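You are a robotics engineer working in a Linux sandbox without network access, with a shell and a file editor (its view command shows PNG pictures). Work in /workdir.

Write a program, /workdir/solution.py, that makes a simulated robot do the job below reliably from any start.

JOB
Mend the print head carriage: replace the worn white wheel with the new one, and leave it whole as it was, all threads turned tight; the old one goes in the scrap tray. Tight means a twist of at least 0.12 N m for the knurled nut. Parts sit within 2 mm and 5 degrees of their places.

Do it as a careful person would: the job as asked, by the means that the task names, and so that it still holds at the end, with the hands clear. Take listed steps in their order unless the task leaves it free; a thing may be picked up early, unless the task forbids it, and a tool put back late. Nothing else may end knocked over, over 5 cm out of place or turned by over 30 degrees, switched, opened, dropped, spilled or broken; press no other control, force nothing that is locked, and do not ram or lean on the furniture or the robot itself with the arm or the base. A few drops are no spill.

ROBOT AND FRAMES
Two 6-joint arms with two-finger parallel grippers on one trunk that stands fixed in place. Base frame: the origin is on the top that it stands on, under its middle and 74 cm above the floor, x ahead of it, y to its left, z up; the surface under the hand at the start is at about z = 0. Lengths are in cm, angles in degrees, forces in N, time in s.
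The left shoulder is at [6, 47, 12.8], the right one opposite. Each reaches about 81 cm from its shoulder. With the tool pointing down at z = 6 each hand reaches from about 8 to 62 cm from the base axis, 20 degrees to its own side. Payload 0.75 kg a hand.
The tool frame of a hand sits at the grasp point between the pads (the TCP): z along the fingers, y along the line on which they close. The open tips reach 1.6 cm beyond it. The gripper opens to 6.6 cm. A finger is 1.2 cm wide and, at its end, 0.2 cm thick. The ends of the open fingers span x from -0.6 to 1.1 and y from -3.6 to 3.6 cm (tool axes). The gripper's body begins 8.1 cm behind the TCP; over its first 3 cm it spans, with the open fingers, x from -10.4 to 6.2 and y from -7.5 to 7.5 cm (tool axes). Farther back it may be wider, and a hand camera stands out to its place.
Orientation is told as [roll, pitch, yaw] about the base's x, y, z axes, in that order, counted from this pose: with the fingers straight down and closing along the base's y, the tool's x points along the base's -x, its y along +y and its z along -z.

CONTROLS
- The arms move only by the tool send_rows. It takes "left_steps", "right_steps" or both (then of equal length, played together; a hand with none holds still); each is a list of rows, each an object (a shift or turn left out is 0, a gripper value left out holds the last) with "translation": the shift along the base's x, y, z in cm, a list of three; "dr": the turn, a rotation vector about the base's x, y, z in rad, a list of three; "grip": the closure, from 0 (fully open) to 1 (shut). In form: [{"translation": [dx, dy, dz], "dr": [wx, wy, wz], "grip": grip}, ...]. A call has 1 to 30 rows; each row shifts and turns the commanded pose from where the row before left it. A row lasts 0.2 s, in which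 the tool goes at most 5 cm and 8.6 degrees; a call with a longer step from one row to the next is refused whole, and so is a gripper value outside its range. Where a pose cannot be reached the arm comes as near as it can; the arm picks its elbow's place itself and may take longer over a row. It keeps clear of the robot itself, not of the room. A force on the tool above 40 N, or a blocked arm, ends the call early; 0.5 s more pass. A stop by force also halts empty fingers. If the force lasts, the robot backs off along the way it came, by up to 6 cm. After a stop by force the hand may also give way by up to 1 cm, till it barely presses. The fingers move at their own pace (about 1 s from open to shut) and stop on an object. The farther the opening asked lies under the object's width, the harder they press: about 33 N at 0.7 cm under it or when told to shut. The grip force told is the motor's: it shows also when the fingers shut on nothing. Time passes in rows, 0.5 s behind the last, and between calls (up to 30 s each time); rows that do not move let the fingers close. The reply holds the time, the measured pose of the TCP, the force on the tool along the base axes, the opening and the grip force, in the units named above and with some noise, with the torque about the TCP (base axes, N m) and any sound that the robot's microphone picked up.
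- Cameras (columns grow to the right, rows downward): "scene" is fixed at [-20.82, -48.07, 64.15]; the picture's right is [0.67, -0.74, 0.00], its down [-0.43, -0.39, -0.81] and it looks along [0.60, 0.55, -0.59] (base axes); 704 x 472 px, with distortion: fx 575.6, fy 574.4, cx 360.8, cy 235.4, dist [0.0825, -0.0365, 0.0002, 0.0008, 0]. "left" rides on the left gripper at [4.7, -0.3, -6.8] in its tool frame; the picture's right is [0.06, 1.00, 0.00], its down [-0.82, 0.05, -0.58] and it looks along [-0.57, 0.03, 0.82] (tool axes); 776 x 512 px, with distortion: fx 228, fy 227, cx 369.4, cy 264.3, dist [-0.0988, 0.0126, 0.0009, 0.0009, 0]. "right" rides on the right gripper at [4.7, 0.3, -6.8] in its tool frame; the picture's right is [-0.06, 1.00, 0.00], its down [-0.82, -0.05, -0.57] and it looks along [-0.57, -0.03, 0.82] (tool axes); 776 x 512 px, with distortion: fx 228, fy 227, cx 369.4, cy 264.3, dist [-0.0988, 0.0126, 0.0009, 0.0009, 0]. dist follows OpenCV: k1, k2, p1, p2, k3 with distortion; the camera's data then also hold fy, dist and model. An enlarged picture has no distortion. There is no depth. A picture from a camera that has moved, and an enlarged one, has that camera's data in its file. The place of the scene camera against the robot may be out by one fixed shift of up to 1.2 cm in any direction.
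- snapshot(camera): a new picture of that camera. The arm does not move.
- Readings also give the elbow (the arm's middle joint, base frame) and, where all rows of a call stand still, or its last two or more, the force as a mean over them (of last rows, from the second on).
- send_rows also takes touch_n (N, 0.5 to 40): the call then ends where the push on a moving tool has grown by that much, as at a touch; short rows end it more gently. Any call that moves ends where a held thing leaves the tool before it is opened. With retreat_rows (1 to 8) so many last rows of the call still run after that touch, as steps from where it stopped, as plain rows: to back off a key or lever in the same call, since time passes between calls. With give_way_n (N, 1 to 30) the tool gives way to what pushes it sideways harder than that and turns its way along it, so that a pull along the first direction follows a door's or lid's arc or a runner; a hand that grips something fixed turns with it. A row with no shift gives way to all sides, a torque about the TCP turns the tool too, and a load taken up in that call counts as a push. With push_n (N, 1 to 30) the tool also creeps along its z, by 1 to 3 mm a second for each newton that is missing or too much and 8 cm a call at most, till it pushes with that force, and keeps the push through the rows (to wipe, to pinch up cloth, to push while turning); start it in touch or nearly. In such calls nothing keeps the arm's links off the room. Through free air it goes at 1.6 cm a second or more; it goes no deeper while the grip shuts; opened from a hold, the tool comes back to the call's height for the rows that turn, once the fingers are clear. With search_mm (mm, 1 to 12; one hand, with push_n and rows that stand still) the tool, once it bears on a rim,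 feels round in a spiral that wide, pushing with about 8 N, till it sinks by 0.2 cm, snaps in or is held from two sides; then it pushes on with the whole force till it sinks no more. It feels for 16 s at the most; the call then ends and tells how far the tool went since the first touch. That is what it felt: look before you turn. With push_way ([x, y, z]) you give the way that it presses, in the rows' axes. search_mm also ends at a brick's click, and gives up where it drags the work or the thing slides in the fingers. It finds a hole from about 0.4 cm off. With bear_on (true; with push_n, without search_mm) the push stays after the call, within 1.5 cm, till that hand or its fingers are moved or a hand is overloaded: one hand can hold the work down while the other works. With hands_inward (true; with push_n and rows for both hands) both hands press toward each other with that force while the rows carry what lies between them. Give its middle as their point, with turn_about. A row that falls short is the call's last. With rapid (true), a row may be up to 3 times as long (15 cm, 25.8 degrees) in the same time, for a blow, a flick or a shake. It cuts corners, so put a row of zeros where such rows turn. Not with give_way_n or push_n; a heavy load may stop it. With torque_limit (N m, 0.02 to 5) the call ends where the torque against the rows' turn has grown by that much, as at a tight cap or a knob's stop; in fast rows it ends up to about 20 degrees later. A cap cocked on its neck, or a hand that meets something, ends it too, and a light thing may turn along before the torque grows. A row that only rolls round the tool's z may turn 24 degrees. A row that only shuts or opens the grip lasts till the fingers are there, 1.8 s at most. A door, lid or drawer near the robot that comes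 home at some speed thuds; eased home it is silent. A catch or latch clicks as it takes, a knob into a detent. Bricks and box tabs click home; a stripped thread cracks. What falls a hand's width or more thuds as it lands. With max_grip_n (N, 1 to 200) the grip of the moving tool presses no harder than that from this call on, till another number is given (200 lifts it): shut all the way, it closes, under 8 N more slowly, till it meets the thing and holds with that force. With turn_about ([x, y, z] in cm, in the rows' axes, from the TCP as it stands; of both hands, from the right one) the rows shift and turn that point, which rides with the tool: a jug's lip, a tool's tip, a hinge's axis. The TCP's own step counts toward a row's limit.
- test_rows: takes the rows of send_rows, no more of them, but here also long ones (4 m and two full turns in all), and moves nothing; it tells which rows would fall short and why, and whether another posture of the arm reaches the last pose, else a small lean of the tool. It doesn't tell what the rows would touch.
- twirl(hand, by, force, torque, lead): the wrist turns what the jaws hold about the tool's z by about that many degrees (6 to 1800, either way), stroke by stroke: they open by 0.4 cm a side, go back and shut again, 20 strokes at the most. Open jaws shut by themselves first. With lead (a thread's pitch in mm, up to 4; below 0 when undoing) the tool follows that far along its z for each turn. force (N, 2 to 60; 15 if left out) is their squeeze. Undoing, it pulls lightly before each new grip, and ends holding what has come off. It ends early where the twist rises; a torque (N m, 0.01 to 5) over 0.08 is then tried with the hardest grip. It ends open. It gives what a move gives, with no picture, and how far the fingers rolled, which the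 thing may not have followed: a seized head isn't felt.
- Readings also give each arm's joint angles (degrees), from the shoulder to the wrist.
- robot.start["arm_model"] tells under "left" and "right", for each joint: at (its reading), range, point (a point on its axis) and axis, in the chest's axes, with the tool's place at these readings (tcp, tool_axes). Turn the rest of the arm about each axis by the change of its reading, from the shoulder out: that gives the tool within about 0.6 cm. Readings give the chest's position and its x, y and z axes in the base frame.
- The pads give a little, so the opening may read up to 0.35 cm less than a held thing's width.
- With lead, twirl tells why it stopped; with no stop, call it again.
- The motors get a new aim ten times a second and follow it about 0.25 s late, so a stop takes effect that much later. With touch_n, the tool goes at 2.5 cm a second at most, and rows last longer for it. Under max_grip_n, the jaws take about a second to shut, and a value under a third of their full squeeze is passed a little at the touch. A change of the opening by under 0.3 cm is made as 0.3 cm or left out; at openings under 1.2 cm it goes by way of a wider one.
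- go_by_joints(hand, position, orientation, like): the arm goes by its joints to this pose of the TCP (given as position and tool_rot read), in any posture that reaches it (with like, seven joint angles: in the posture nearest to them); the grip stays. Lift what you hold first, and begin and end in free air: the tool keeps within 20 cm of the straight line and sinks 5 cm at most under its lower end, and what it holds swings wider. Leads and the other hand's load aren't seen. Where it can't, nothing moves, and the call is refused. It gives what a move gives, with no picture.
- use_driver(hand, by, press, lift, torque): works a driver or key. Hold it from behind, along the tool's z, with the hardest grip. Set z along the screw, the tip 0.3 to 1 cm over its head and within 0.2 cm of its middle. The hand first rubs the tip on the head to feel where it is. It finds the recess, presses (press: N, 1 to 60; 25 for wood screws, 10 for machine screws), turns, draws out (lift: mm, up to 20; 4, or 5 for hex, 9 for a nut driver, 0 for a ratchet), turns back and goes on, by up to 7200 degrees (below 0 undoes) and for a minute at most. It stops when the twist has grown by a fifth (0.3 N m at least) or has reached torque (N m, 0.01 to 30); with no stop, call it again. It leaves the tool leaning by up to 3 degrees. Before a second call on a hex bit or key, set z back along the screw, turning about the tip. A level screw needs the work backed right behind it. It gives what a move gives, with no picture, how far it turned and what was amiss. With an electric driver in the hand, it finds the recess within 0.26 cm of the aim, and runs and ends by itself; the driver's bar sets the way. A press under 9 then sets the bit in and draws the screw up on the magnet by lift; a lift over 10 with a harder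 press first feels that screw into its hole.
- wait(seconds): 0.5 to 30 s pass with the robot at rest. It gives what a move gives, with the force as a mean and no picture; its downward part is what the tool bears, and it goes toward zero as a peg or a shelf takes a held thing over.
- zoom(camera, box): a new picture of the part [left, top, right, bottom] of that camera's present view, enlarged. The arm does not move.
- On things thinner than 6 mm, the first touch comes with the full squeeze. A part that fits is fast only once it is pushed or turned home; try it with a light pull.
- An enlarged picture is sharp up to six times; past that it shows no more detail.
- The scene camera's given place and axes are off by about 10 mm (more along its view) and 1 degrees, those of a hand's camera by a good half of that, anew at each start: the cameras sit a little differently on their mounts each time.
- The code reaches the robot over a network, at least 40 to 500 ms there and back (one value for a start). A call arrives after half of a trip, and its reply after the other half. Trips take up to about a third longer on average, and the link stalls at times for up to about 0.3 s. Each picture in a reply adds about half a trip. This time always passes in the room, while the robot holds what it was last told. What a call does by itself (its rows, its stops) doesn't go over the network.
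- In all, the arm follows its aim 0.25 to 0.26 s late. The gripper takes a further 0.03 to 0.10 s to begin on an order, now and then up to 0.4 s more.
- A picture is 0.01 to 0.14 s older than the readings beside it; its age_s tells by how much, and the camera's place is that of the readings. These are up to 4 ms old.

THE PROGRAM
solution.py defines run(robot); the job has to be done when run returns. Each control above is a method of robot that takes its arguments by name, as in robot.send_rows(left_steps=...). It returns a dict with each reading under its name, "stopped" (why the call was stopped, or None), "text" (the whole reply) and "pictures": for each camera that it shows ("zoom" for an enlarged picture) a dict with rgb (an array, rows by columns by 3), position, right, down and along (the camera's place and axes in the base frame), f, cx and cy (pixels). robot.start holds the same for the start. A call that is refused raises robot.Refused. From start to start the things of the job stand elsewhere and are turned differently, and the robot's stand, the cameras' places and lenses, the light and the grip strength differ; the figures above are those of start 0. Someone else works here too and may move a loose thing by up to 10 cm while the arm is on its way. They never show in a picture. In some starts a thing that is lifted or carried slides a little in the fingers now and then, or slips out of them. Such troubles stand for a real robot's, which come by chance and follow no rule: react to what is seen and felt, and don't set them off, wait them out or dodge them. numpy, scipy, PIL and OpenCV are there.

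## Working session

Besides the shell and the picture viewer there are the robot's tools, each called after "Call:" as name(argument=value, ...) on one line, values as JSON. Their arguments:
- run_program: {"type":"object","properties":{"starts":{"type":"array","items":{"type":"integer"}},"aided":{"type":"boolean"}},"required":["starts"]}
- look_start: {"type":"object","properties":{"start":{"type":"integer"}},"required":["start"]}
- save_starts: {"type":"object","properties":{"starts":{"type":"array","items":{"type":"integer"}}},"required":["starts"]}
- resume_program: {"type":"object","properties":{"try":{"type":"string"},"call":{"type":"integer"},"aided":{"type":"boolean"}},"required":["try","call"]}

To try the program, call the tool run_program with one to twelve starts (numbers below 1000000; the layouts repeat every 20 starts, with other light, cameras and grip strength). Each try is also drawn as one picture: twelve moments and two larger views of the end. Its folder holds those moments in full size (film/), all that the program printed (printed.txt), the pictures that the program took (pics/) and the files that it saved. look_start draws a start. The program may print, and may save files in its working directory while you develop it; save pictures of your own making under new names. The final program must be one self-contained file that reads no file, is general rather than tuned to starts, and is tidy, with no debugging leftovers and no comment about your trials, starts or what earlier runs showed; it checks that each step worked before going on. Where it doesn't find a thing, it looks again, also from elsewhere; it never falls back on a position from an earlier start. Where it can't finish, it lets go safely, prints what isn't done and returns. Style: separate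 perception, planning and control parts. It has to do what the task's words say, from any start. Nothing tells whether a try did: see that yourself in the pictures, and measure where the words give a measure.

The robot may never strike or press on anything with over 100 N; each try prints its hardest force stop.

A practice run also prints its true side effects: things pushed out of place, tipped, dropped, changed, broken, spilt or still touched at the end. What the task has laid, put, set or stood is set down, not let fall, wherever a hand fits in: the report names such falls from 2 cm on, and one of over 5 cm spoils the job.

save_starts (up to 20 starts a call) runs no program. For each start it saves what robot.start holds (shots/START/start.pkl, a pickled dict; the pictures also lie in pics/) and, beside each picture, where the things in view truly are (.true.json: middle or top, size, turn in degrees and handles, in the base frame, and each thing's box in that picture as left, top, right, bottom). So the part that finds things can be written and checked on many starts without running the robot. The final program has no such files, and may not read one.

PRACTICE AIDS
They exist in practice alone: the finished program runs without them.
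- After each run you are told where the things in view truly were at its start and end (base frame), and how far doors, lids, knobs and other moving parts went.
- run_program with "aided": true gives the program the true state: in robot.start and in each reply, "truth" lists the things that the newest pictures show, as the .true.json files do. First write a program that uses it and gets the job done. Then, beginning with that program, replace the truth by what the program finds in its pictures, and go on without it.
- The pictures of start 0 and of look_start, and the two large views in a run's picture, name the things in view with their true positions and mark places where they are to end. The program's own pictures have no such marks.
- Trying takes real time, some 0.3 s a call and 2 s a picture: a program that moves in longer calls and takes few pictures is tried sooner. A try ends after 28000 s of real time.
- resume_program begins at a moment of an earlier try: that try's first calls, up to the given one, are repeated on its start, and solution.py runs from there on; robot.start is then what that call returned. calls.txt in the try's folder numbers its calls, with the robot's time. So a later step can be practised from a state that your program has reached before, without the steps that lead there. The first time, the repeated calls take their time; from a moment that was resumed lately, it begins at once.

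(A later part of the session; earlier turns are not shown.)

```bash
cd /workdir && sed -n 420,560p src/50_job.py; cat src/60_run.py
```

```text
    def tighten(self, nut):
        """Run a nut down, the last turn in short steps, until the twist stays well above that of free running."""
        arm = self.use(self.best_arm(self.stud_need(nut)))
        if length((inverse(arm.pose) @ self.upright(nut))[:3, 3] - [0, 0, nut.kind.tips + FINGER_REACH]) > 1.0:
            self.reach_for(nut, -150)
        arm.open_to(nut.gape + 0.8)
        idle, twists = [self.roll_round(nut, angle - WRIST_END) for angle in (0, 8, 16, 24)][1:], []
        for _ in range(14):
            self.gauge(nut)
            if self.thread_left(nut) > 400:
                idle.append(self.stroke(nut, min(self.thread_left(nut) - 280, 2 * WRIST_END)))
            elif self.draw_tight(nut, twists, np.median(idle) + TWIST_RISE):
                self.gauge(nut)
                if self.thread_left(nut) < 400:
                    nut.home = True
                    return self.rise()
        raise Mishap(nut.name + " does not get tight")

    def draw_tight(self, nut, twists, firm_twist):
        """One stroke in short steps, whose twists join the list; tells whether the last six were firm on average."""
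        arm, firm = self.arm, False
        self.grip_nut(nut, 300)
        while not firm and arm.joints[5] < WRIST_END - 10 and abs(self.pad_offset(nut) - PAD_MIDDLE) < 0.4:
            twists.append(self.turn_nut(nut, 15, step=9.0))
            firm = len(twists) >= 6 and np.mean(twists[-6:]) > firm_twist
        arm.rest()
        arm.open_to(nut.gape + 0.8)
        return firm

    def over_studs(self, part, height, yaw=0.0):
        """Pose of the tool that holds a part on the line of its studs, with its underside at this height."""
        return self.bench.carriage @ part.seat(height) @ make_pose(rotation=about_z(yaw)) @ inverse(part.local)

    def held_height(self, part):
        return (inverse(self.bench.carriage) @ self.arm.pose @ part.local)[2, 3]

    def held_yaw(self, part):
        return heading(inverse(self.bench.carriage) @ self.arm.pose @ part.local) if part.kind.round else 0.0

    def lead_down(self, part, depth=None):
        """Slide the held part down its studs as far as it goes freely, and let go."""
        arm, yaw = self.arm, self.held_yaw(part)
        depth = depth or (NUT_FREE if part.kind is NUTS else part.kind.seat)
        aim = self.held_height(part)
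        for _ in range(16):
            height = self.held_height(part)
            if height < depth + 0.15:
                break
            aim = max(min(max(height - 0.5, depth - 0.15), aim - 0.15), height - 1.0)
            arm.follow([self.over_studs(part, aim, yaw)], lead=0.85, free=[])
            #DEV
            note('  down', self.held_height(part), aim, deg(gap_between(self.over_studs(part, self.held_height(part), yaw), arm.pose)))
            #END
        #DEV
        note('  end', deg(gap_between(self.over_studs(part, depth, yaw), arm.pose)), truth_near(arm.reply, arm.pose @ part.local))
        #END
        self.let_go(part, ON_CARRIAGE, part.seat(depth))

    def draw_off(self, part):
        """Draw a part up off its studs; it is put back if the carriage comes along."""
        arm, bench = self.arm, self.bench
        self.take_hold(part)
        carriage, start, yaw = bench.carriage, self.held_height(part), self.held_yaw(part)
        for _ in range(30):
            height = self.held_height(part)
            if height > STUD_TOP + 0.4:
                return
            step = 0.25 if height < start + 0.35 else 0.45
            arm.follow([self.over_studs(part, height + step, yaw)], free=arm.UPPER_ARM)
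            self.eyes.inspect(arm)
            bench.carriage = carriage
            #DEV
            note('  up', self.held_height(part), deg(gap_between(self.over_studs(part, self.held_height(part), yaw), arm.pose)))
            #END
            if self.eyes.raised > 0.28:
                break
        #DEV
        note('caught', self.eyes.raised, truth_near(arm.reply, arm.pose @ part.local))
        #END
        self.lead_down(part, start)
        raise Mishap(part.name + " does not come off its studs")

    def take_off(self, part):
        bench = self.bench
        arm = self.use(self.best_arm(self.stud_need(part), *self.onward_needs(part)))
        if part.kind is NUTS:
            self.reach_for(part, 150)
            self.unscrew(part)
            self.centre_on(part, PAD_MIDDLE, NUT_CARRYING_TIPS)
        else:
            self.reach_for(part, arm.wrist_at(bench.cradle @ tool_pose((0, 0, 0), 0)))
        self.draw_off(part)

    def put_on(self, part):
        """Bring the held part over its studs, feel it onto their tips and lead it down."""
        arm, bench = self.arm, self.bench
        yaws = [yaw for yaw in part.yaws
                if part.kind is not NUTS or not bench.tray_behind(self.over_studs(part, STUD_TOP, yaw))] or part.yaws
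        poses = [self.over_studs(part, STUD_TOP + 1.0, yaw) for yaw in yaws]
        wrist = -150 if part.kind is NUTS else arm.wrist_at(bench.cradle @ tool_pose((0, 0, 0), 0))
        best = bench.best_pose(arm, poses, part, False, wrist)
        if arm.spare_reach(poses[best]) < 1.0:
            return self.set_aside(part, self.arms)
        yaw = yaws[best]
        self.travel(above(poses[best], 0.8))
        arm.settle(poses[best], 0.2, 2)
        for _ in range(8):
            self.eyes.inspect(arm)
            self.check_held(part)
            tip = part.local[:3, 3]
            aside = arm.settle(self.over_studs(part, STUD_TOP + 0.3, yaw), 0.045, 10, tip)
            #DEV
            note('over', aside, deg(gap_between(self.over_studs(part, STUD_TOP + 0.3, yaw), arm.pose)), truth_near(arm.reply, arm.pose @ part.local))
            #END
            for _ in range(3):
                goal = self.over_studs(part, STUD_TOP - 0.5, yaw)
                if length((carry(goal, tip) - carry(arm.pose, tip))[:2]) > 0.1:
                    break
                arm.nudge(goal, arm.SHOULDER, tip, rows=4, free=[])
                #DEV
                note('  in', deg(gap_between(self.over_studs(part, STUD_TOP, yaw) @ part.local, arm.pose @ part.local)), truth_near(arm.reply, arm.pose @ part.local))
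                #END
                if self.held_height(part) < STUD_TOP - 0.36:
                    return self.lead_down(part)
            arm.move(self.over_studs(part, STUD_TOP + 0.6, yaw), step=0.4)
        raise Mishap(part.name + " does not go onto its studs")

    def seat(self, part):
        """See that a wheel or the brace has gone all the way down; if not, lead it down again."""
        self.rise()
        self.gauge(part)
        if part.local[2, 3] > part.kind.seat + 0.2:
            self.reach_for(part, None)
            self.take_hold(part)
            self.lead_down(part)
            raise Mishap(part.name + " had stuck on its studs")
        part.home = True


# ----------------------------------------------------------------------------
# The job
# ----------------------------------------------------------------------------

TRIES = 6


def attempt(robot, what, action, *parts):
    """Do one thing; tells whether it worked."""
    try:
        action(*parts)
        return True
    except (Mishap, robot.Refused, np.linalg.LinAlgError) as trouble:
        print("Trouble (%s): %s" % (what, trouble))
        #DEV
        note('TROUBLE', what, trouble)
        #END
        return False


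def mend(robot, bench, worker):
    """Take step after step as the state of the bench calls for, until all is in place or a step keeps failing."""
    actions = {"find": worker.find, "take off": worker.take_off, "set aside": worker.set_aside,
               "pick out the match of": worker.pick_out_worn, "scrap": worker.scrap, "pick up": worker.pick_up,
               "put on": worker.put_on, "seat": worker.seat, "tighten": worker.tighten}
    begun = collections.Counter()
    while True:
        step = next((step for step in bench.steps() if begun[step] < TRIES), None)
        if step is None:
            return
        begun[step] += 1
        verb, part = step
        what = "%s %s" % (verb, part.name)
        #DEV
        checkpoint(what)
        #END
        if not attempt(robot, what, actions[verb], part):
            attempt(robot, "get clear", worker.recover)


def run(robot):
    bench = Bench()
    worker = Worker(robot, bench)
    #DEV
    bench, worker = adopt(bench, worker)
    #END
    if any(attempt(robot, "survey", worker.survey) for _ in range(2)):
        mend(robot, bench, worker)
    attempt(robot, "park", worker.park, worker.arm)
    left = bench.not_done()
    print("Not done: " + "; ".join(left) if left else "The wheel is replaced and the nuts are tight.")
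```

```bash
cd /workdir && cat src/40_arm.py src/45_eyes.py
```

```text
# ----------------------------------------------------------------------------
# Control: one arm
# ----------------------------------------------------------------------------

class Mishap(Exception):
    """A step did not work out."""


def rows_between(start, goal):
    """As few rows as may lead from one commanded pose to another."""
    gap = gap_between(start, goal)
    rolling = length(gap[:3]) < 1e-4 and length(goal[:3, 2] - start[:3, 2]) < 1e-5
    count = int(max(1, np.ceil(length(gap[:3]) / 4.9), np.ceil(np.degrees(length(gap[3:])) / (23.5 if rolling else 8.5))))
    return [{"translation": (gap[:3] / count).tolist(), "dr": (gap[3:] / count).tolist()}] * count


class Kinematics:
    """The six turning joints of an arm, in the base frame. Angles are in degrees; the last one grows
    as the tool turns the way that tightens a nut."""

    JOINTS = [0, 1, 3, 4, 5, 6]

    def __init__(self, start, side):
        model = start["arm_model"][side]
        chest = make_pose(start["chest position"], np.array(start["chest axes"], float).T)
        self.signs = np.r_[np.ones(5), np.sign(np.dot(model["axis"][-1], model["tool_axes"][2]))]
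        self.rest = self.angles(model["at"])
        self.low, self.high = np.sort([self.angles(ends) for ends in np.transpose(model["range"])], axis=0)
        self.points = carry(chest, np.array(model["point"])[self.JOINTS])
        axes = np.array(model["axis"], float)[self.JOINTS] @ chest[:3, :3].T
        self.axes = axes * (self.signs / np.linalg.norm(axes, axis=1))[:, None]
        tool = chest[:3, :3] @ np.array(model["tool_axes"], float).T
        self.tool = make_pose(carry(chest, model["tcp"]), Rotation.from_matrix(tool).as_matrix())
        self.points[5], self.axes[5] = self.tool[:3, 3], self.tool[:3, 2]
        self.shoulder = self.points[1]
        self.span = length(self.points[2] - self.points[1]) + length(self.points[4] - self.points[2])
        self.hand = length(self.tool[:3, 3] - self.points[4])

    def angles(self, readings):
        return np.array(readings, float)[self.JOINTS] * self.signs

    def forward(self, joints):
        """Tool pose, and its change per degree of each joint."""
        pose, lines = np.eye(4), []
        for point, axis, angle in zip(self.points, self.axes, np.radians(joints - self.rest)):
            lines.append((carry(pose, point), pose[:3, :3] @ axis))
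            pose = pose @ make_pose(point, turn(axis * angle)) @ make_pose(-point)
        pose = pose @ self.tool
        points, axes = np.array(lines).transpose(1, 0, 2)
        return pose, np.radians(np.c_[np.cross(axes, pose[:3, 3] - points), axes].T)

    def solve(self, pose, near):
        joints = np.array(near, float)
        scale = np.array([1, 1, 1, 20, 20, 20.0])
        for _ in range(40):
            now, slope = self.forward(joints)
            slope, gap = slope * scale[:, None], gap_between(now, pose) * scale
            step = np.linalg.solve(slope.T @ slope + 1e-5 * np.eye(6), slope.T @ gap)
            joints += step * min(1.0, 15 / max(np.abs(step).max(), 1e-9))
            if np.abs(step).max() < 1e-3:
                break
        return joints


class Arm:
    """An arm that is steered by true poses.

    The readings are off by an offset in each joint and a shift of the base; both are learnt from
    pictures. Each joint sticks within a dead band of its aim, so the aim leads the wanted motion."""

    DEAD_BAND = np.array([0.27, 0.65, 0.24, 0.05, 0.0, 0.5])
    FIRST_SAG, MOST_SAG = np.array([0, -1.2, 0, 0, 0, 0]), 3.5
    SAG_GAIN = np.array([0.5, 0.5, 0.5, 0.35, 0.35, 0.2])
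    ALL, UPPER_ARM = [0, 1, 2, 3, 4, 5], [1, 2]
    WRIST, ELBOW, SHOULDER = [3, 4, 5], [2, 3, 4, 5], [1, 3, 4, 5]
    FIRST_DOUBT = np.array([3.0, 1.5, 1.5, 2.5, 2.5, 2.5, 1.2, 1.2, 0.3])
    DRIFT = np.array([0.02, 0.03, 0.03, 0.03, 0.03, 0.03, 0.01, 0.01, 0.01])

    def __init__(self, robot, side):
        self.robot, self.side = robot, side
        self.chain = Kinematics(robot.start, side)
        self.lens = robot.start["pictures"][side]
        self.errors, self.doubt = np.zeros(9), np.diag(self.FIRST_DOUBT ** 2)
        self.note(robot.start)
        self.sag = self.FIRST_SAG
        self.command, self.anchored = self.chain.forward(self.joints + self.sag)[0], False
        self.mount = inverse(self.chain.forward(self.joints)[0]) @ View(self.lens).read
        self.last_fix, self.gains = self.joints, np.ones(3)

    def note(self, reply):
        self.reply = reply
        angles = Rotation.from_euler("xyz", self.reading("tool_rot"), degrees=True)
        read = make_pose(self.reading("position"), angles.as_matrix() @ POINTING_DOWN)
        self.joints = self.chain.solve(read, self.chain.angles(self.reading("joint angles")))
        self.opening = float(self.reading("grip_width"))
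        return reply

    def reading(self, name):
        return self.reply[self.side + "_" + name]

    def pose_at(self, joints):
        return make_pose(self.errors[6:]) @ self.chain.forward(joints + self.errors[:6])[0]

    def joints_for(self, pose, near):
        return self.chain.solve(make_pose(-self.errors[6:]) @ pose, near + self.errors[:6]) - self.errors[:6]

    @property
    def pose(self):
        return self.pose_at(self.joints)

    @property
    def camera(self):
        return self.pose @ self.mount

    def shoulder_to_wrist(self, pose):
        return pose[:3, 3] - self.chain.hand * pose[:3, 2] - self.errors[6:] - self.chain.shoulder

    def spare_reach(self, pose):
        """How far the arm is from being stretched out at this tool pose."""
        return self.chain.span - length(self.shoulder_to_wrist(pose))

    def wrist_bend(self, pose):
        """Angle between the forearm and the tool at this pose; near zero, two of the wrist's joints line up."""
        way = self.shoulder_to_wrist(pose)
        slope = np.arcsin(way[2] / length(way)) - np.arccos(min(length(way) / self.chain.span, 1.0))
        forearm = np.r_[np.cos(slope) * way[:2] / length(way[:2]), np.sin(slope)]
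        return float(np.degrees(np.arccos(np.clip(forearm @ pose[:3, 2], -1, 1))))

    def bearing(self, pose):
        """Direction from the shoulder to a pose: the tool's yaw with the wrist at its middle."""
        x, y, _ = pose[:3, 3] - self.errors[6:] - self.chain.shoulder
        return float(np.degrees(np.arctan2(y, x)))

    def wrist_at(self, pose):
        return wrap(self.bearing(pose) - tool_yaw(pose) - self.errors[5])

    def within_reach(self, pose, spare=2.0):
        """The pose, leant outward about the TCP as far as the arm needs to reach it."""
        axis = about_z(self.bearing(pose)) @ [0, -1, 0]
        for angle in range(0, 46):
            leant = make_pose(pose[:3, 3], turn(np.radians(angle) * axis) @ pose[:3, :3])
            if self.spare_reach(leant) >= spare:
                break
        return leant

    def learn(self, pose, spread):
        """Take in a measured true pose of the tool; `spread` is the covariance of its shift and turn."""
        travelled = np.abs(self.joints - self.last_fix)[:5].sum()
        doubt = self.doubt + np.diag(self.DRIFT ** 2) * (1 + travelled / 10)
        slope = np.c_[self.chain.forward(self.joints + self.errors[:6])[1], np.eye(6, 3)]
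        gain = doubt @ slope.T @ np.linalg.inv(slope @ doubt @ slope.T + spread)
        before = self.errors
        for _ in range(3):
            self.errors = before + gain @ (gap_between(self.pose, pose) + slope @ (self.errors - before))
        self.doubt, self.last_fix = doubt - gain @ slope @ doubt, self.joints

    def zoom(self, points, margin=0.0):
        """An enlarged view of these true points, with a margin in cm."""
        local = carry(inverse(self.camera), points)
        depth = np.maximum(local[:, 2:], 2.0)
        flat = np.concatenate([(local[:, :2] + side * margin) / depth for side in (-1, 1)]).clip(-1.6, 1.6)
        square = (flat ** 2).sum(axis=1, keepdims=True)
        bent = flat * (1 + self.lens["dist"][0] * square + self.lens["dist"][1] * square ** 2)
        pixels = bent * self.lens["f"] + [self.lens["cx"], self.lens["cy"]]
        size = np.array(self.lens["rgb"].shape[1::-1])
        half = size * np.clip((np.ptp(pixels, axis=0) / size).max(), 1 / 6, 0.98) / 2
        middle = np.clip((pixels.min(axis=0) + pixels.max(axis=0)) / 2, half, size - half)
        box = [int(round(value)) for value in (*(middle - half), *(middle + half))]
        return View(self.robot.zoom(camera=self.side, box=box)["pictures"]["zoom"], self.gains)

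    def snapshot(self):
        return View(self.robot.snapshot(camera=self.side)["pictures"][self.side], self.gains)

    def anchor(self):
        """In free air, make sure of the commanded pose: the rows only ever change it."""
        angles = Rotation.from_matrix(self.command[:3, :3] @ POINTING_DOWN).as_euler("xyz", degrees=True)
        self.note(self.robot.go_by_joints(hand=self.side, position=self.command[:3, 3].tolist(),
                                          orientation=angles.tolist(), like=list(self.reading("joint angles"))))
        self.anchored = True

    def play(self, rows):
        """Send rows; tells why they ended early, in which case the measured pose stands for the commanded one."""
        reply = self.note(self.robot.send_rows(**{self.side + "_steps": rows}))
        stop = reply["stopped"] or ("the arm fell short" if "out of reach" in reply["text"] else None)
        if stop:
            self.command, self.anchored = self.chain.forward(self.joints)[0], False
            #DEV
            note('stop', stop)
            #END
        return stop

    def send(self, aims, free=ALL):
        """Play one row for each aim (joint angles). The joints that are free to follow show how much they sag."""
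        aims = np.clip(aims, self.chain.low + 1 - self.sag, self.chain.high - 1 - self.sag)
        poses = [self.command] + [self.chain.forward(aim + self.sag)[0] for aim in aims]
        rows = [row for start, goal in zip(poses, poses[1:]) for row in rows_between(start, goal)]
        before = self.joints
        for first in range(0, len(rows), 30):
            stop = self.play(rows[first:first + 30])
            if stop:
                raise Mishap(stop)
        self.command, slack, moved = poses[-1], aims[-1] - self.joints, self.joints - before
        one_way = (np.abs(moved) > 0.08) & np.all(np.diff(aims, axis=0) * np.sign(moved) > -0.02, axis=0)
        friction = np.where(one_way, np.sign(moved) * self.DEAD_BAND, slack.clip(-self.DEAD_BAND, self.DEAD_BAND))
        sag = self.sag + np.isin(range(6), free) * self.SAG_GAIN * (slack - friction)
        self.sag = sag.clip(-self.MOST_SAG, self.MOST_SAG)

    def follow(self, poses, lead=1.0, free=ALL):
        """Lead the tool through true poses, one for each row."""
        path = [self.joints]
        for pose in poses:
            pose = self.within_reach(pose, 0.3)
            if self.spare_reach(pose) < 0.3:
                raise Mishap("the way leads out of the %s arm's reach" % self.side)
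            path.append(self.joints_for(pose, path[-1]))
        aims = []
        for index in range(1, len(path)):
            way = path[index] - path[max(0, index - 4)]
            aims.append(path[index] + lead * self.DEAD_BAND * np.clip(way / 0.06, -1, 1))
        self.send(aims, free)

    def line(self, start, goal, step):
        """Poses along a straight line; the tool spins about its own axis the way that the wrist's range allows."""
        shift = goal[:3, 3] - start[:3, 3]
        spin = self.wrist_at(goal) - self.wrist_at(start) - wrap(self.bearing(goal) - self.bearing(start))
        swing = turn_vector(goal[:3, :3] @ about_z(-spin) @ start[:3, :3].T)
        count = int(max(1, np.ceil(length(shift) / step), np.ceil((abs(spin) + np.degrees(length(swing))) / 7)))
        return [make_pose(start[:3, 3] + share * shift, turn(share * swing) @ start[:3, :3] @ about_z(share * spin))
                for share in np.arange(1, count + 1) / count]

    def move(self, *goals, step=2.5, free=ALL):
        """Go through these true poses along straight lines."""
        stops = [self.pose, *goals]
        self.follow([pose for a, b in zip(stops, stops[1:]) for pose in self.line(a, b, step)], free=free)

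    def nudge(self, goal, joints, tip=(0, 0, 0), rows=1, free=ALL):
        """Bring a point of the tool to its goal by some joints alone, at the cost of a slight lean.

        The wrist by itself leaves the height as it is."""
        slope = self.chain.forward(self.joints + self.errors[:6])[1]
        slope[:3] += np.cross(slope[3:].T, self.pose[:3, :3] @ tip).T
        gap = np.r_[carry(goal, tip) - carry(self.pose, tip), gap_between(self.pose, goal)[3:]]
        wanted = [0, 1, 5] if len(joints) == 3 else [0, 1, 2, 5]
        step = np.zeros(6)
        step[joints] = np.linalg.solve(slope[wanted][:, joints], gap[wanted]).clip(-2.5, 2.5)
        lead = self.DEAD_BAND * np.clip(step / 0.06, -1, 1)
        self.send([self.joints + lead + step * (row + 1) / rows for row in range(rows)], free)

    def settle(self, goal, within=0.05, tries=6, tip=(0, 0, 0)):
        """Correct the pose until a point of the tool rests at its goal; gives how far aside it still is."""
        for attempt in range(tries + 1):
            miss = carry(goal, tip) - carry(self.pose, tip)
            aside, askew = length(miss[:2]), np.degrees(length(gap_between(self.pose, goal)[3:]))
            if attempt == tries or (aside < within and abs(miss[2]) < 0.15 and askew < 1.3):
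                return aside
            if length(miss) > 0.45 or askew >= 1.3:
                self.move(goal, step=0.5)
            else:
                self.nudge(goal, self.WRIST if abs(miss[2]) < 0.15 else self.ELBOW, tip)

    def roll_to(self, wrist, step=23.0, gripping=False):
        """Turn the last joint alone; a hand that grips bears down lightly meanwhile. Gives the twist (N m)."""
        count = int(max(np.ceil(abs(wrist - self.joints[5]) / step), 1))
        press = np.array([0, self.DEAD_BAND[1] + 0.2, 0, 0, 0, 0]) * gripping
        aims = [np.r_[self.joints[:5], angle] for angle in np.linspace(self.joints[5], wrist, count + 1)]
        self.send([aim + press for aim in aims] + aims[-1:] * gripping, [] if gripping else self.ALL)
        return -float(np.dot(self.reading("moment"), self.chain.forward(self.joints)[0][:3, 2]))

    def rest(self):
        """Hold still, with no pull on any joint."""
        self.send([self.joints], [])

    def open_to(self, opening):
        self.play([{"grip": float(np.clip(1 - opening / WIDE_OPEN, 0, 1))}])


# ----------------------------------------------------------------------------
# Looking with the hand cameras
# ----------------------------------------------------------------------------

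class Eyes:
    """Keeps the bench's poses and the arms' calibration true to what the hand cameras show."""

    def __init__(self, bench):
        self.bench = bench
        self.raised = 0.0

    def hand_solids(self, arm, without=None):
        """The fingers and what they hold, in the camera's frame."""
        solids = fingers(arm.opening)
        for part in self.bench.parts:
            if part.state == IN_HAND and part is not without:
                solids = solids + placed(part.kind.solids, part.local)
        return placed(solids, inverse(arm.mount))

    def top_view(self, arm, view, height=0.5):
        return TopView(view, arm.camera, height, self.hand_solids(arm))

    def fit_fingers(self, arm):
        view = arm.zoom(carry(arm.pose, corners_of(fingers(arm.opening)[::2])), 0.9)
        fit = find_fingers(view, arm.opening, inverse(arm.mount))
        #DEV
        note('fingers', arm.side, fit.share, view=view)
        #END
        return fit

    def calibrate(self, arm, fit):
        """Correct the arm by a fit of the cradle."""
        cradle = self.bench.cradle
        tool = cradle @ inverse(fit.pose) @ inverse(arm.mount)
        lever = np.eye(6)
        lever[:3, 3:] = np.cross(np.eye(3), tool[:3, 3] - cradle[:3, 3]).T
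        lever = lever @ np.kron(np.eye(2), cradle[:3, :3])
        #DEV
        self.innovation = gap_between(arm.pose, tool)
        #END
        arm.learn(tool, lever @ fit.spread @ lever.T + np.diag([0.01] * 3 + [0.001] * 3) ** 2)

    def meet_assembly(self, arm, top):
        """Find the assembly from afar; the first sight of it fixes its place in the bench's frame."""
        bench = self.bench
        solids = CRADLE + bench.carriage_solids()
        for place in spot_cradle(top)[:2]:
            view = arm.zoom([(*place, 4.0)], 12.0)
            fit = find_assembly(view, arm.camera, solids, place, self.hand_solids(arm))
            seen = arm.camera @ fit.pose
            #DEV
            note('assembly', arm.side, fit.share, fit.count, seen[:3, 3], heading(seen), lean(seen), view=view)
            #END
            if fit.share < 0.6 or fit.count < 150 or lean(seen) > 12 or abs(seen[2, 3]) > 5:
                continue
            if bench.cradle is None:
                upright = make_pose(rotation=about_z(heading(seen)))
                offset = (upright @ inverse(fit.pose))[:2, 3]
                bench.cradle = bench.carriage = make_pose((*(arm.camera[:2, 3] - offset), 0)) @ upright
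            self.calibrate(arm, fit)
            return True
        return False

    def inspect(self, arm):
        """Look at the assembly, and correct the arm and the carriage's pose. Gives the view."""
        bench = self.bench
        loose, hand = bench.carriage_solids(), self.hand_solids(arm)
        whole = CRADLE + placed(loose, inverse(bench.cradle) @ bench.carriage)
        view = arm.zoom(carry(bench.cradle, corners_of(whole)), 0.5)
        guess = inverse(arm.camera) @ bench.cradle
        fit = fit_pose(view, whole, guess, (0.5, 0.5, 0.5, 2, 2, 2), hand, 0.5)
        if fit.share < 0.6:
            guess = centre_on_colours(view, whole, guess, hand)[0]
            fit = max(fit, fit_pose(view, whole, guess, (2, 2, 2, 5, 5, 5), hand, 0.9), key=lambda fit: fit.share)
        #DEV
        view.marks.clear()
        #END
        fixed = fit_pose(view, CRADLE, fit.pose, (1, 1, 1, 3, 3, 3), hand + placed(whole[len(CRADLE):], fit.pose))
        if fixed.share < 0.5 or fixed.count < 40:
            #DEV
            note('inspect failed', fit.share, fixed.share, fixed.count, view=view)
            #END
            raise Mishap("the cradle is not seen where it should be")
        self.calibrate(arm, fixed)
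        to_camera = inverse(arm.camera)
        others = hand + placed(CRADLE, to_camera @ bench.cradle)
        free = fit_pose(view, loose, to_camera @ bench.cradle, (0.2, 0.2, 0.3, 3, 3, 2), others, 0.3)
        if free.share < 0.3:
            #DEV
            note('inspect failed carriage', free.share, free.count, view=view)
            #END
            raise Mishap("the carriage is not seen seated in its cradle")
        studs = carry(arm.camera @ free.pose, np.c_[STUDS, np.full(3, STUD_TOP)])
        self.raised = float(studs[:, 2].max() - STUD_TOP)
        if self.raised < 0.12:
            #DEV
            view.marks.pop()
            #END
            free = fit_pose(view, loose, to_camera @ bench.cradle, (0.15, 0.15, 0.03, 0.2, 0.2, 1.5), others, 0.2)
        bench.carriage = arm.camera @ free.pose
        #DEV
        note('inspect', fixed.share, free.share, 'inn', deg(self.innovation), 'car', deg(gap_between(bench.cradle, bench.carriage)), 'up', self.raised, view=view)
        #END
        return view

    def gauge_seated(self, arm, view, part, play=0.04):
        """Refit a part that sits on its studs; tells whether it is there."""
        bench, to_camera = self.bench, inverse(arm.camera)
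        others = self.hand_solids(arm) + placed(bench.scenery(without=part), to_camera)
        leeway = (play, play, 0.4, 1, 1, 0.01 if part.kind.round else 0.5)
        guess = to_camera @ bench.carriage @ part.seat(part.local[2, 3])
        fit = fit_part(view, part.kind, guess, leeway, others, min(part.kind.search, 0.35))
        local = inverse(to_camera @ bench.carriage) @ fit.pose
        #DEV
        note('seated', part.name, fit.share, fit.count, local[:3, 3] - part.seat()[:3, 3], lean(local), view=view)
        #END
        if fit.share < 0.5 or fit.count < 15:
            return False
        part.local = local
        return True

    def gauge_held(self, arm, part):
        """Refit the part in the fingers, in which it may have slid or swung; tells whether it is seen."""
        kind = part.kind
        view = arm.zoom(carry(arm.pose @ part.local, corners_of(kind.solids)), 0.9)
        others = self.hand_solids(arm, without=part) + placed(self.bench.scenery(), inverse(arm.camera))
        middle = make_pose((0, 0, kind.tips + 0.3))
        leeway = (0.3, 0.05, 0.3, 1, 6, 0.01 if kind.round else 1.5)

        def refit(x, z, swing):
            guess = inverse(arm.mount) @ part.local @ middle @ tipped((x, 0, z), swing) @ inverse(middle)
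            return fit_part(view, kind, guess, leeway, others, min(kind.search, 0.35), middle)

        fit = refit(0, 0, 0)
        if fit.share < 0.6:
            fits = [refit(x, z, swing) for x in (-0.35, 0, 0.35) for z in (-0.3, 0.0) for swing in (-15, 0, 15)]
            best = max(fits, key=lambda fit: fit.share * (fit.count >= 30))
            fit = best if best.share > fit.share + 0.08 else fit
        local = arm.mount @ fit.pose
        #DEV
        view.marks[:] = []; fit_part(view, kind, fit.pose, leeway, others, 0.1, middle)
        note('held', part.name, fit.share, fit.count, deg(gap_between(part.local, local)), local[:3, 3], lean(local), view=view)
        #END
        if fit.share < 0.45 or fit.count < 30:
            return False
        part.local = local
        return True

    def pick_out_worn(self, arm):
        """The wheel on the carriage whose tyre is clearly the lightest, or None."""
        bench, view = self.bench, self.inspect(arm)
        to_camera = inverse(arm.camera)
        lights = [tyre_lightness(view, to_camera @ bench.pose_of(wheel),
                                 self.hand_solids(arm) + placed(bench.scenery(without=wheel), to_camera))
                  for wheel in bench.wheels]
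        #DEV
        note('lights', np.array(lights))
        #END
        darkest, middle, lightest = sorted(lights)
        return bench.wheels[lights.index(lightest)] if darkest > 0 and lightest > 1.4 * middle else None

    def scan(self, arm, place, radius=13.0):
        """Bring the map round a place up to date. Gives the view, and whether it shows the whole tray."""
        bench, to_camera = self.bench, inverse(arm.camera)
        view = arm.zoom([(*place[:2], 0.5)], radius)
        hiding = self.hand_solids(arm) + placed(bench.scenery(), to_camera)
        tray = spot_tray(TopView(view, arm.camera, 0.7 * TRAY_RIM, hiding))
        if tray is not None:
            bench.tray = tray
        top = TopView(view, arm.camera, 0.5, hiding + placed(bench.table_solids(), to_camera))
        bench.bare = np.where(top.seen & (np.linalg.norm(GRID - place[:2], axis=-1) < radius), top.table, bench.bare)
        bench.find_clutter()
        #DEV
        note('scan', place[:2], 'tray', None if tray is None else tray[:2, 3], view=view); show_map(bench)
        #END
        return view, tray is not None

    def sightings(self, arm, view, part, place, radius):
        """Points round a place, at its height, over which the part may be; the nearest first."""
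        bench, kind, to_camera = self.bench, part.kind, inverse(arm.camera)
        others = self.hand_solids(arm) + placed(bench.scenery(), to_camera)
        top = TopView(view, arm.camera, place[2] + 0.8 * kind.height, others)
        if kind.seat == WHEEL_SEAT:
            plane = to_camera @ make_pose(place + [0, 0, kind.height])
            spots = [place[:2] + spot for spot in spot_wheels(view, plane, radius, kind.paint)[:4]]
            spots += [spot for spot in spot_dark_discs(top) if all(length(spot - other) > 1.5 for other in spots)]
        else:
            spots = spot_coloured(top, kind)
        taken = [other.middle[:2] for other in bench.parts
                 if other is not part and other.kind.seat == kind.seat and other.state in (ON_TABLE, IN_TRAY)]
        spots = [spot for spot in spots if length(spot - place[:2]) < 1.5 * radius
                 and all(length(spot - other) > 1.5 for other in taken)]
        return [np.r_[spot, place[2]] for spot in sorted(spots, key=lambda spot: length(spot - place[:2]))]

    def examine(self, arm, part, place):
        """Look closely for a part that rests on a level surface at this point. Gives its pose, or None."""
        kind, radius, to_camera = part.kind, part.kind.radius + 2.5, inverse(arm.camera)
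        view = arm.zoom([place + [0, 0, 0.7]], radius)
        others = self.hand_solids(arm) + placed(self.bench.scenery() + self.bench.tray_solids(), to_camera)
        spots = self.sightings(arm, view, part, place, radius)
        for spot in spots:
            stance, fit = fit_any_stance(view, kind, to_camera @ make_pose(spot), others)
            ground = arm.camera @ fit.pose @ inverse(stance)
            #DEV
            view.marks[:] = []; fit_part(view, kind, fit.pose, [0.01] * 6, others, 0.1)
            note('examine', part.name, fit.share, fit.count, ground[:3, 3], 'up', stance[2, 2], view=view)
            #END
            if fit.share > 0.5 and fit.count > 30 and abs(ground[2, 3] - place[2]) < 0.04 * length(fit.pose[:3, 3]):
                return make_pose(ground[:3, 3], about_z(heading(ground))) @ stance
        #DEV
        note('examine failed', part.name, spots, view=view)
        #END
        return None
```

```bash
cd /workdir && cat src/20_fit.py src/25_find.py
```

```text
# ----------------------------------------------------------------------------
# Perception: pictures and model fitting
# ----------------------------------------------------------------------------

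class View:
    """A picture without distortion; `read` is its camera's pose by the readings."""

    def __init__(self, picture, gains=(1, 1, 1)):
        rgb, self.f = picture["rgb"], float(picture["f"])
        self.centre = np.array([picture["cx"], picture["cy"]], float)
        if picture.get("dist") is not None:
            cx, cy = self.centre
            lens = np.array([[self.f, 0, cx], [0, picture["fy"], cy], [0, 0, 1]])
            plain = np.array([[self.f, 0, cx], [0, self.f, cy], [0, 0, 1]])
            rgb = cv2.undistort(rgb, lens, np.array(picture["dist"], float), None, plain)
        self.rgb = rgb * np.array(gains, np.float32)
        self.size = np.array(rgb.shape[1::-1])
        #DEV
        self.marks = []
        #END
        axes = np.array([picture["right"], picture["down"], picture["along"]], float).T
        self.read = make_pose(picture["position"], Rotation.from_matrix(axes).as_matrix())

    def pixels(self, points):
        """Pixels of points given in the camera's frame."""
        return self.centre + self.f * points[..., :2] / np.maximum(points[..., 2:], 1e-3)

    def rays(self, pixels):
        flat = (np.asarray(pixels, float) - self.centre) / self.f
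        return np.concatenate([flat, np.ones_like(flat[..., :1])], axis=-1)

    def holds(self, pixels, margin=0):
        return np.all((pixels >= margin) & (pixels <= self.size - 1 - margin), axis=-1)

    def colours(self, pixels):
        grid = np.asarray(pixels, np.float32)
        return cv2.remap(self.rgb, grid[..., 0], grid[..., 1], cv2.INTER_LINEAR,
                         borderMode=cv2.BORDER_REPLICATE)


def white_balance(view):
    """Gains that give the table, which fills the top of this view, its usual colour."""
    width, height = view.size
    table = np.median(view.rgb[:height // 3, width // 5:-width // 5].reshape(-1, 3), axis=0)
    gains = np.array(PAINT_COLOURS[TABLE]) / np.maximum(table, 1)
    return gains / gains.mean()


def tint(rgb):
    """Redness, yellowness and a damped brightness of colours."""
    rgb = np.asarray(rgb, np.float32) + 6.0
    total = rgb.sum(axis=-1)
    return np.stack([(rgb[..., 0] - rgb[..., 1]) / total, (rgb[..., 1] - rgb[..., 2]) / total,
                     0.1 * np.log(total)], axis=-1)


PAINT_TINTS = tint([PAINT_COLOURS[paint] for paint in range(len(PAINT_COLOURS))])
EDGE_TRUST = 0.1


class Stage:
    """What a view would show of some solids, given in the camera's frame."""

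    def __init__(self, view, solids):
        self.view = view
        self.items = [(solid, view.pixels(solid.corners)) for solid in solids if solid.corners[:, 2].min() > 0.1]

    def cast(self, pixels):
        """Paint and depth at these pixels."""
        paint, depth = np.full(len(pixels), TABLE), np.full(len(pixels), np.inf)
        rays = self.view.rays(pixels)
        for solid, flat in self.items:
            low, high = flat.min(axis=0), flat.max(axis=0)
            near = np.flatnonzero((pixels[:, 0] >= low[0]) & (pixels[:, 0] <= high[0])
                                  & (pixels[:, 1] >= low[1]) & (pixels[:, 1] <= high[1]))
            if not len(near):
                continue
            slope = rays[near] @ solid.faces[:, :3].T
            slope[slope == 0] = 1e-12
            reach = -solid.faces[:, 3] / slope
            enter = np.where(slope < 0, reach, -np.inf).max(axis=1)
            leave = np.where(slope > 0, reach, np.inf).min(axis=1)
            hit = (enter < leave) & (enter < depth[near])
            paint[near[hit]], depth[near[hit]] = solid.paint, enter[hit]
        return paint, depth

    def outline(self, spacing, clear=2.5):
        """Visible points on the traced outlines where two paints meet.

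        Gives the points, their outward normals in the picture, and the paints inside and outside."""
        found = [(np.zeros((0, 3)), np.zeros((0, 2)), np.zeros(0, int))]
        for solid, flat in self.items:
            if not solid.traced:
                continue
            ring = cv2.convexHull(flat.astype(np.float32), returnPoints=False)[:, 0]
            ring = np.append(ring, ring[0])
            steps = np.diff(flat[ring], axis=0)
            spans = np.linalg.norm(steps, axis=1) + 1e-9
            ends = np.cumsum(spans)
            at = np.arange(spacing / 2, ends[-1], max(spacing, ends[-1] / 1500))
            side = np.searchsorted(ends, at)
            rest = ((ends[side] - at) / spans[side])[:, None]
            points = solid.corners[ring[side]] * rest + solid.corners[ring[side + 1]] * (1 - rest)
            normals = steps[side][:, ::-1] * [1, -1] / spans[side, None]
            found.append((points, normals, np.full(len(at), solid.paint)))
        columns = [np.concatenate(column) for column in zip(*found)]
        shown = self.view.holds(self.view.pixels(columns[0]), clear + 2)
        points, normals, inner = [column[shown] for column in columns]
        probes = self.view.pixels(points) + np.array([-clear, -0.6, 0.6, clear])[:, None, None] * normals
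        paint, depth = [a.reshape(4, len(points)) for a in self.cast(probes.reshape(-1, 2))]
        good = ((paint[0] == inner) & (paint[1] == inner) & (paint[2] == paint[3])
                & (paint[2] != inner) & (paint[2] != UNKNOWN)
                & (np.abs(depth[1] - points[:, 2]) < 0.5) & (depth[2] > points[:, 2] - 0.1))
        return points[good], normals[good], inner[good], paint[2][good]


def find_edges(view, pixels, normals, inner, outer, reach):
    """Offsets along the normals to the nearest change between the two paints, and their weights."""
    width = 3
    along = np.arange(-reach - width - 1, reach + width + 2)
    lines = pixels[:, None] + along[None, :, None] * normals[:, None]
    tangents = (normals[:, ::-1] * [1, -1])[:, None]
    rgb = sum(view.colours(lines + side * tangents) for side in (-1.5, 0, 1.5)) / 3
    wanted = PAINT_TINTS[inner] - PAINT_TINTS[outer]
    contrast = np.linalg.norm(wanted, axis=1)
    level = np.einsum("nlc,nc->nl", tint(rgb), wanted / contrast[:, None] ** 2)
    spots = np.arange(width + 1, len(along) - width - 1)
    step = sum(level[:, spots - k] - level[:, spots + k] for k in range(1, width + 1)) / width
    favour = 1 - 0.35 * (along[spots] / (reach + 1.0)) ** 2
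    best = np.argmax(np.minimum(step, 0.6 + 0.3 * step) * favour, axis=1)
    rows = np.arange(len(pixels))
    strength = step[rows, best]
    window = rgb[rows[:, None], spots[best][:, None] + np.arange(-width - 1, width + 2)]
    change = window[:, :2].mean(axis=1) - window[:, -2:].mean(axis=1)
    slope = np.maximum(np.einsum("nlc,nc->nl", -np.diff(window, axis=1), change), 0) ** 2 + 1e-9
    middles = np.arange(-width - 0.5, width + 1)
    offsets = along[spots][best] + slope @ middles / slope.sum(axis=1)
    weights = np.clip((strength - 0.2) / 0.3, 0, 1)
    return offsets, weights * view.holds(pixels + offsets[:, None] * normals, width)


Fit = collections.namedtuple("Fit", "pose spread share count")


def fit_pose(view, solids, pose, leeway, others=(), search=0.15, spacing=4.0):
    """Move a body, posed in the camera's frame, until its outline lies on the picture's edges.

    `leeway` is the expected error along and about the body's own axes (cm, degrees), and `search` how
    far aside edges are sought (cm). The result holds the pose, its covariance, and the share and
    number of outline points that lie on an edge."""
    scale = view.f / max(carry(pose, corners_of(solids))[:, 2].mean(), 3.0)
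    widest, finest = np.clip(search * scale, 5, 40), max(3, 0.05 * scale)
    reaches = np.geomspace(widest, finest, 2 + int(2.5 * np.log(max(widest / finest, 1)))).round().astype(int)
    prior = np.diag(1 / (np.array(leeway, float) * [1, 1, 1, *np.radians([1, 1, 1])]) ** 2)
    hiding = placed(others, np.eye(4), traced=False)
    first, result = pose, Fit(pose, np.linalg.inv(prior), 0.0, 0)
    for reach in reaches:
        points, normals, inner, outer = Stage(view, placed(solids, pose) + hiding).outline(spacing)
        if len(points) < 8:
            return result._replace(share=0.0, count=0)
        offsets, weights = find_edges(view, view.pixels(points), normals, inner, outer, reach)
        pull = np.c_[normals, -(normals * points[:, :2]).sum(axis=1) / points[:, 2]] * view.f / points[:, 2:]
        pull = pull @ pose[:3, :3]
        slope = np.c_[pull, np.cross(carry(inverse(pose), points), pull)]
        back = gap_between(np.eye(4), inverse(pose) @ first)
        step = np.zeros(6)
        for stage in range(8):
            misses = offsets - slope @ step
            trust = EDGE_TRUST * weights / (1 + (misses / max(0.7, 0.5 * reach * 0.7 ** stage)) ** 2)
            information = (slope.T * trust) @ slope + prior
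            step = np.linalg.solve(information, (slope.T * trust) @ offsets + prior @ back)
        pose = pose @ make_pose(step[:3], turn(step[3:]))
        hits = (np.abs(offsets - slope @ step) < finest / 2) & (weights > 0.3)
        result = Fit(pose, np.linalg.inv(information), float(hits.mean()), int(hits.sum()))
    #DEV
    view.marks.append((view.pixels(points), normals, offsets, hits))
    #END
    return result


def fit_part(view, kind, pose, leeway, others, search, pivot=np.eye(4)):
    """Fit a part in whichever of its looks suits best; the leeway is about a pivot, posed in the part's frame."""
    fit = max((fit_pose(view, placed(solids, inverse(pivot)), pose @ pivot, leeway, others, search)
               for solids in (kind.solids, kind.shaded) if solids), key=lambda fit: fit.count)
    return fit._replace(pose=fit.pose @ inverse(pivot))


def colour_classes(rgb):
    """Masks of the orange, teal and red pixels."""
    redness, yellowness, _ = np.moveaxis(tint(rgb), -1, 0)
    return {ORANGE: (yellowness > 0.135) & (redness > 0.15), TEAL: redness < -0.1,
            RED: (redness > 0.27) & (yellowness < 0.08)}


def centre_on_colours(view, solids, pose, others=(), reach=120, cell=6):
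    """Swing a body about the camera until its coloured areas cover those of the picture."""
    grid = np.mgrid[0:view.size[1]:cell, 0:view.size[0]:cell][::-1].transpose(1, 2, 0).astype(float)
    paint = Stage(view, placed(solids, pose) + list(others)).cast(grid.reshape(-1, 2))[0].reshape(grid.shape[:2])
    seen, pad = colour_classes(view.rgb[::cell, ::cell]), reach // cell
    wanted = np.dstack([(paint == key) * gain for key, gain in ((ORANGE, 1), (TEAL, 2), (RED, 1))])
    shown = np.pad(np.dstack([seen[key] for key in (ORANGE, TEAL, RED)]) - 0.2, ((pad, pad), (pad, pad), (0, 0)))
    match = cv2.matchTemplate(shown.astype(np.float32), wanted.astype(np.float32), cv2.TM_CCORR)
    _, best, _, where = cv2.minMaxLoc(match)
    middle = carry(pose, corners_of(solids).mean(axis=0))
    moved = view.rays(view.pixels(middle) + (np.array(where) - pad) * cell)
    swing = turn(np.cross(middle / length(middle), moved / length(moved)))
    return make_pose(rotation=swing) @ pose, best / max(wanted.sum(), 1)


def find_fingers(view, opening, guess):
    """Pose of the tool in the camera's frame, from the dark outline of its fingers."""
    solids = fingers(opening)
    points, normals, _, _ = Stage(view, placed(solids, guess)).outline(14)
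    dark = np.clip(1.7 - view.rgb.max(axis=2) / 60, 0, 1)
    pose = guess
    for span, step in ((1.7, 0.17), (0.2, 0.04)):
        blur = max(2.0, 0.6 * step * view.f / length(guess[:3, 3]))
        smooth = cv2.GaussianBlur(dark, (0, 0), blur)
        ticks = np.arange(-span, span + step / 2, step)
        shifts = np.stack(np.meshgrid(ticks, ticks, ticks), axis=-1).reshape(-1, 3) + (pose - guess)[:3, 3]
        pixels = view.pixels(points + shifts[:, None])
        inside, outside = [cv2.remap(smooth, (pixels + side * 1.5 * blur * normals).astype(np.float32), None,
                                     cv2.INTER_LINEAR, borderMode=cv2.BORDER_REPLICATE) for side in (-1, 1)]
        pose = make_pose(shifts[np.argmax((inside - outside).sum(axis=1))]) @ guess
    return fit_pose(view, solids, pose, (0.6, 0.6, 0.6, 0.5, 0.5, 0.5), search=0.13)



# ----------------------------------------------------------------------------
# Perception: finding things on the table
# ----------------------------------------------------------------------------

CELL = 0.2
GRID = np.mgrid[0:66:CELL, -50:50:CELL].transpose(1, 2, 0)
Patch = collections.namedtuple("Patch", "cells middle area shares whole")


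def disc(radius):
    size = 2 * int(round(radius / CELL)) + 1
    return cv2.getStructuringElement(cv2.MORPH_ELLIPSE, (size, size))


def grow(mask, radius):
    return cv2.dilate(mask.astype(np.uint8), disc(radius)) > 0


def shrink(mask, radius):
    return cv2.erode(mask.astype(np.uint8), disc(radius)) > 0


class TopView:
    """A view laid out on a level plane, cell by cell of GRID; `hiding` are solids in the camera's frame."""

    def __init__(self, view, camera, height=0.0, hiding=()):
        self.view, self.camera, self.hiding = view, camera, list(hiding)
        local = carry(inverse(camera), np.dstack([GRID, np.full(GRID.shape[:2], height)]))
        pixels = view.pixels(local)
        self.seen = view.holds(pixels, 1) & (local[..., 2] > 1) & (np.linalg.norm(local, axis=-1) < 65)
        cover = np.zeros(view.rgb.shape[:2], np.uint8)
        for _, flat in Stage(view, hiding).items:
            cv2.fillConvexPoly(cover, cv2.convexHull(flat.clip(-2e4, 2e4).astype(np.int32)), 1)
        grid = pixels.clip(-9, 9999).astype(np.float32)
        self.seen &= cv2.remap(cv2.dilate(cover, np.ones((5, 5))), grid, None, cv2.INTER_NEAREST) == 0
        rgb = cv2.remap(cv2.GaussianBlur(view.rgb, (0, 0), max(0.6, view.f / 700)), grid, None, cv2.INTER_LINEAR)
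        tints, usual = tint(rgb), PAINT_TINTS[TABLE]
        woody = self.seen & (np.abs(tints[..., :2] - usual[:2]).max(axis=-1) < 0.04)
        if woody.sum() > 50:
            usual = np.median(tints[woody], axis=0)
        strength = (tints[..., :2] @ usual[:2]) / (usual[:2] @ usual[:2])
        aside = np.linalg.norm(tints[..., :2] - strength[..., None] * usual[:2], axis=-1)
        light = np.exp(10 * (tints[..., 2] - usual[2]))
        self.table = self.seen & (strength > 0.5) & (strength < 1.7) & (aside < 0.035) & (light > 0.42)
        self.paints = colour_classes(rgb)
        grey = np.linalg.norm(tints[..., :2], axis=-1) < 0.09
        self.paints[BLACK] = grey & (light < 0.6)
        self.paints[METAL] = grey & (light >= 0.6) & ~self.table

    def patches(self, paint=None, gap=0.0):
        """Connected areas of one paint, or of anything that is not table."""
        mask = self.seen & (~self.table if paint is None else self.paints[paint])
        mask = shrink(grow(mask, gap), gap) if gap else grow(shrink(mask, CELL), CELL)
        count, labels, stats, _ = cv2.connectedComponentsWithStats(mask.astype(np.uint8))
        rim = grow(~self.seen, CELL)
        found = []
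        for label in np.flatnonzero(stats[1:, cv2.CC_STAT_AREA] * CELL ** 2 > 1.2) + 1:
            cells = labels == label
            shares = {key: float(area[cells].mean()) for key, area in self.paints.items()}
            found.append(Patch(GRID[cells], GRID[cells].mean(axis=0), cells.sum() * CELL ** 2, shares,
                               not rim[cells].any()))
        return found


def rectangle_round(points):
    """Level pose of the smallest rectangle round points, with x along its long side, and its sides."""
    middle, sides, angle = cv2.minAreaRect(np.asarray(points, np.float32))
    return make_pose((*middle, 0), about_z(angle + 90 * (sides[1] > sides[0]))), sorted(sides, reverse=True)


def spot_cradle(top):
    """Places that show the cradle's orange next to the brace's teal, the best first."""
    teal = GRID[top.paints[TEAL] & top.seen]
    found = []
    for patch in top.patches(ORANGE, gap=2.0):
        near = np.linalg.norm(teal - patch.middle, axis=1) < 13
        if patch.area > 25 and near.sum() * CELL ** 2 > 4:
            found.append((patch.area, tuple(rectangle_round(patch.cells)[0][:2, 3])))
    return [np.array(place) for _, place in sorted(found, reverse=True)]


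def find_assembly(view, camera, solids, place, others):
    """Fit the whole assembly, whichever way it is turned, near a place on the table."""
    trials = [centre_on_colours(view, solids, inverse(camera) @ make_pose((*place, 0), about_z(yaw)), others, 180, 10)
              for yaw in range(0, 360, 15)]
    trials.sort(key=lambda trial: -trial[1])
    fits = [fit_pose(view, solids, pose, (3, 3, 3, 5, 5, 10), others, 1.0)
            for pose, _ in trials[:3]]
    return max(fits, key=lambda fit: fit.share)


def spot_tray(top):
    """Pose of the red tray, if most of its outline is in view."""
    for patch in top.patches(RED, gap=0.4):
        if 50 < patch.area < 150:
            guess = inverse(top.camera) @ rectangle_round(patch.cells)[0]
            fit = max((fit_pose(top.view, TRAY, guess @ make_pose(rotation=about_z(yaw)), (2, 2, 0.3, 1, 1, 15),
                                top.hiding, 1.5, spacing=3.0) for yaw in (0, 90)), key=lambda fit: fit.count)
            if fit.share > 0.65 and 3.0 * fit.count * fit.pose[2, 3] / top.view.f > 22:
                pose = top.camera @ fit.pose
                return make_pose((*pose[:2, 3], 0), about_z(heading(pose)))
    return None


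def spot_dark_discs(top):
    """Places where a wheel may lie, as seen from afar."""
    return [patch.middle for patch in top.patches(gap=0.4)
            if patch.whole and 1.7 < patch.area < 6.5 and patch.shares[BLACK] + patch.shares[METAL] > 0.45]


def spot_coloured(top, kind):
    """Places that show about as much of its colour as a kind of part has."""
    low, high = (1.6, 8.5) if kind.round else (8.0, 45.0)
    return [patch.middle for patch in top.patches(kind.paint, gap=0.4) if low < patch.area < high]


def spot_wheels(view, plane, radius, tyre, cell=0.05):
    """Points of a plane, posed in the camera's frame, that show the rings of a wheel's bearing; the best first."""
    grid = np.mgrid[-radius - 1:radius + 1:cell, -radius - 1:radius + 1:cell].transpose(1, 2, 0)
    pixels = view.pixels(carry(plane, np.dstack([grid, np.zeros(grid.shape[:2])]))).clip(-9, 9999)
    light = cv2.GaussianBlur(np.log(view.colours(pixels).sum(axis=-1) + 18), (0, 0), 0.7)
    half = int(0.95 / cell)
    reach = np.linalg.norm(np.mgrid[-half:half + 1, -half:half + 1], axis=0) * cell
    pattern = np.full(reach.shape, tyre == METAL, np.float32)
    for ring, paint in RINGS[:-1]:
        pattern[reach < ring] = paint == METAL
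    mask = ((reach > 0.3) & (reach < 0.95)).astype(np.float32)
    match = cv2.matchTemplate(light, cv2.GaussianBlur(pattern, (0, 0), 0.9), cv2.TM_CCOEFF_NORMED, mask=mask)
    match = np.nan_to_num(match, posinf=0, neginf=0) * view.holds(pixels[half:-half, half:-half], 5)
    peaks = np.argwhere((match > 0.55) & (match == cv2.dilate(match, np.ones((21, 21)))))
    return [grid[i + half, j + half] for i, j in sorted(peaks, key=lambda peak: -match[tuple(peak)])]


def fit_resting(view, kind, stance, ground, others):
    """Fit a part that rests in a stance, turned any way, near the origin of a level frame (in the camera's)."""
    yaws, play = ([0], 0.01) if kind.round and lean(stance) < 1 else (range(0, 360, 20), 10)
    rough = [fit_part(view, kind, ground @ make_pose(rotation=about_z(yaw)) @ stance,
                      (0.6, 0.6, 0.02, 0.1, 0.1, play), others, kind.search, inverse(stance)) for yaw in yaws]
    fine = [fit_part(view, kind, fit.pose, (0.3, 0.3, 0.4, 0.5, 0.5, 0.3 * play), others, 0.1, inverse(stance))
            for fit in sorted(rough, key=lambda fit: -fit.share)[:4]]
    return max(fine, key=lambda fit: fit.share)


def bore_contrast(view, kind, pose):
    """How well the bores stand out on the near side of a part that is posed in the camera's frame."""
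    height = kind.height * (pose[:3, 2] @ pose[:3, 3] < 0)
    hole, face = [view.colours(view.pixels(carry(pose, [circle(radius, height, at=middle) for middle in
                                                        ([(0, 0)] if kind.round else STUDS)])))
                  for radius in (0.18, 0.43)]
    differences = np.linalg.norm(hole - np.median(face, axis=1, keepdims=True), axis=-1)
    return float(np.percentile(differences, 25, axis=1).sum())


def fit_any_stance(view, kind, ground, others):
    """The stance that suits a resting part best, and its fit. The bores tell which end of it is up."""
    fits = [fit_resting(view, kind, stance, ground, others) for stance in kind.stances]
    ratings = [fit.share - 0.1 * (index > 0) for index, fit in enumerate(fits)]
    if kind.seat != WHEEL_SEAT:
        upright, overturned = (bore_contrast(view, kind, fit.pose) for fit in (fits[0], fits[-1]))
        ratings[-1] += 0.3 if overturned > 1.15 * upright + 3 else -1.0
    best = int(np.argmax(ratings))
    return kind.stances[best], fits[best]


def tyre_lightness(view, pose, others):
    """How light the tyre of a wheel, posed in the camera's frame, looks beside the table."""
    points = carry(pose, np.concatenate([circle(1.07, 0.9), circle(WHEEL_RADIUS, 0.5)]))
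    pixels = view.pixels(points)
    depth = Stage(view, placed(WHEEL, pose) + list(others)).cast(pixels)[1]
    pixels = pixels[view.holds(pixels) & (depth > points[:, 2] - 0.1)]
    if len(pixels) < 6:
        return 0.0
    return float(np.median(view.colours(pixels[None]).mean(axis=-1)) / np.percentile(view.rgb.mean(axis=-1), 70))
```

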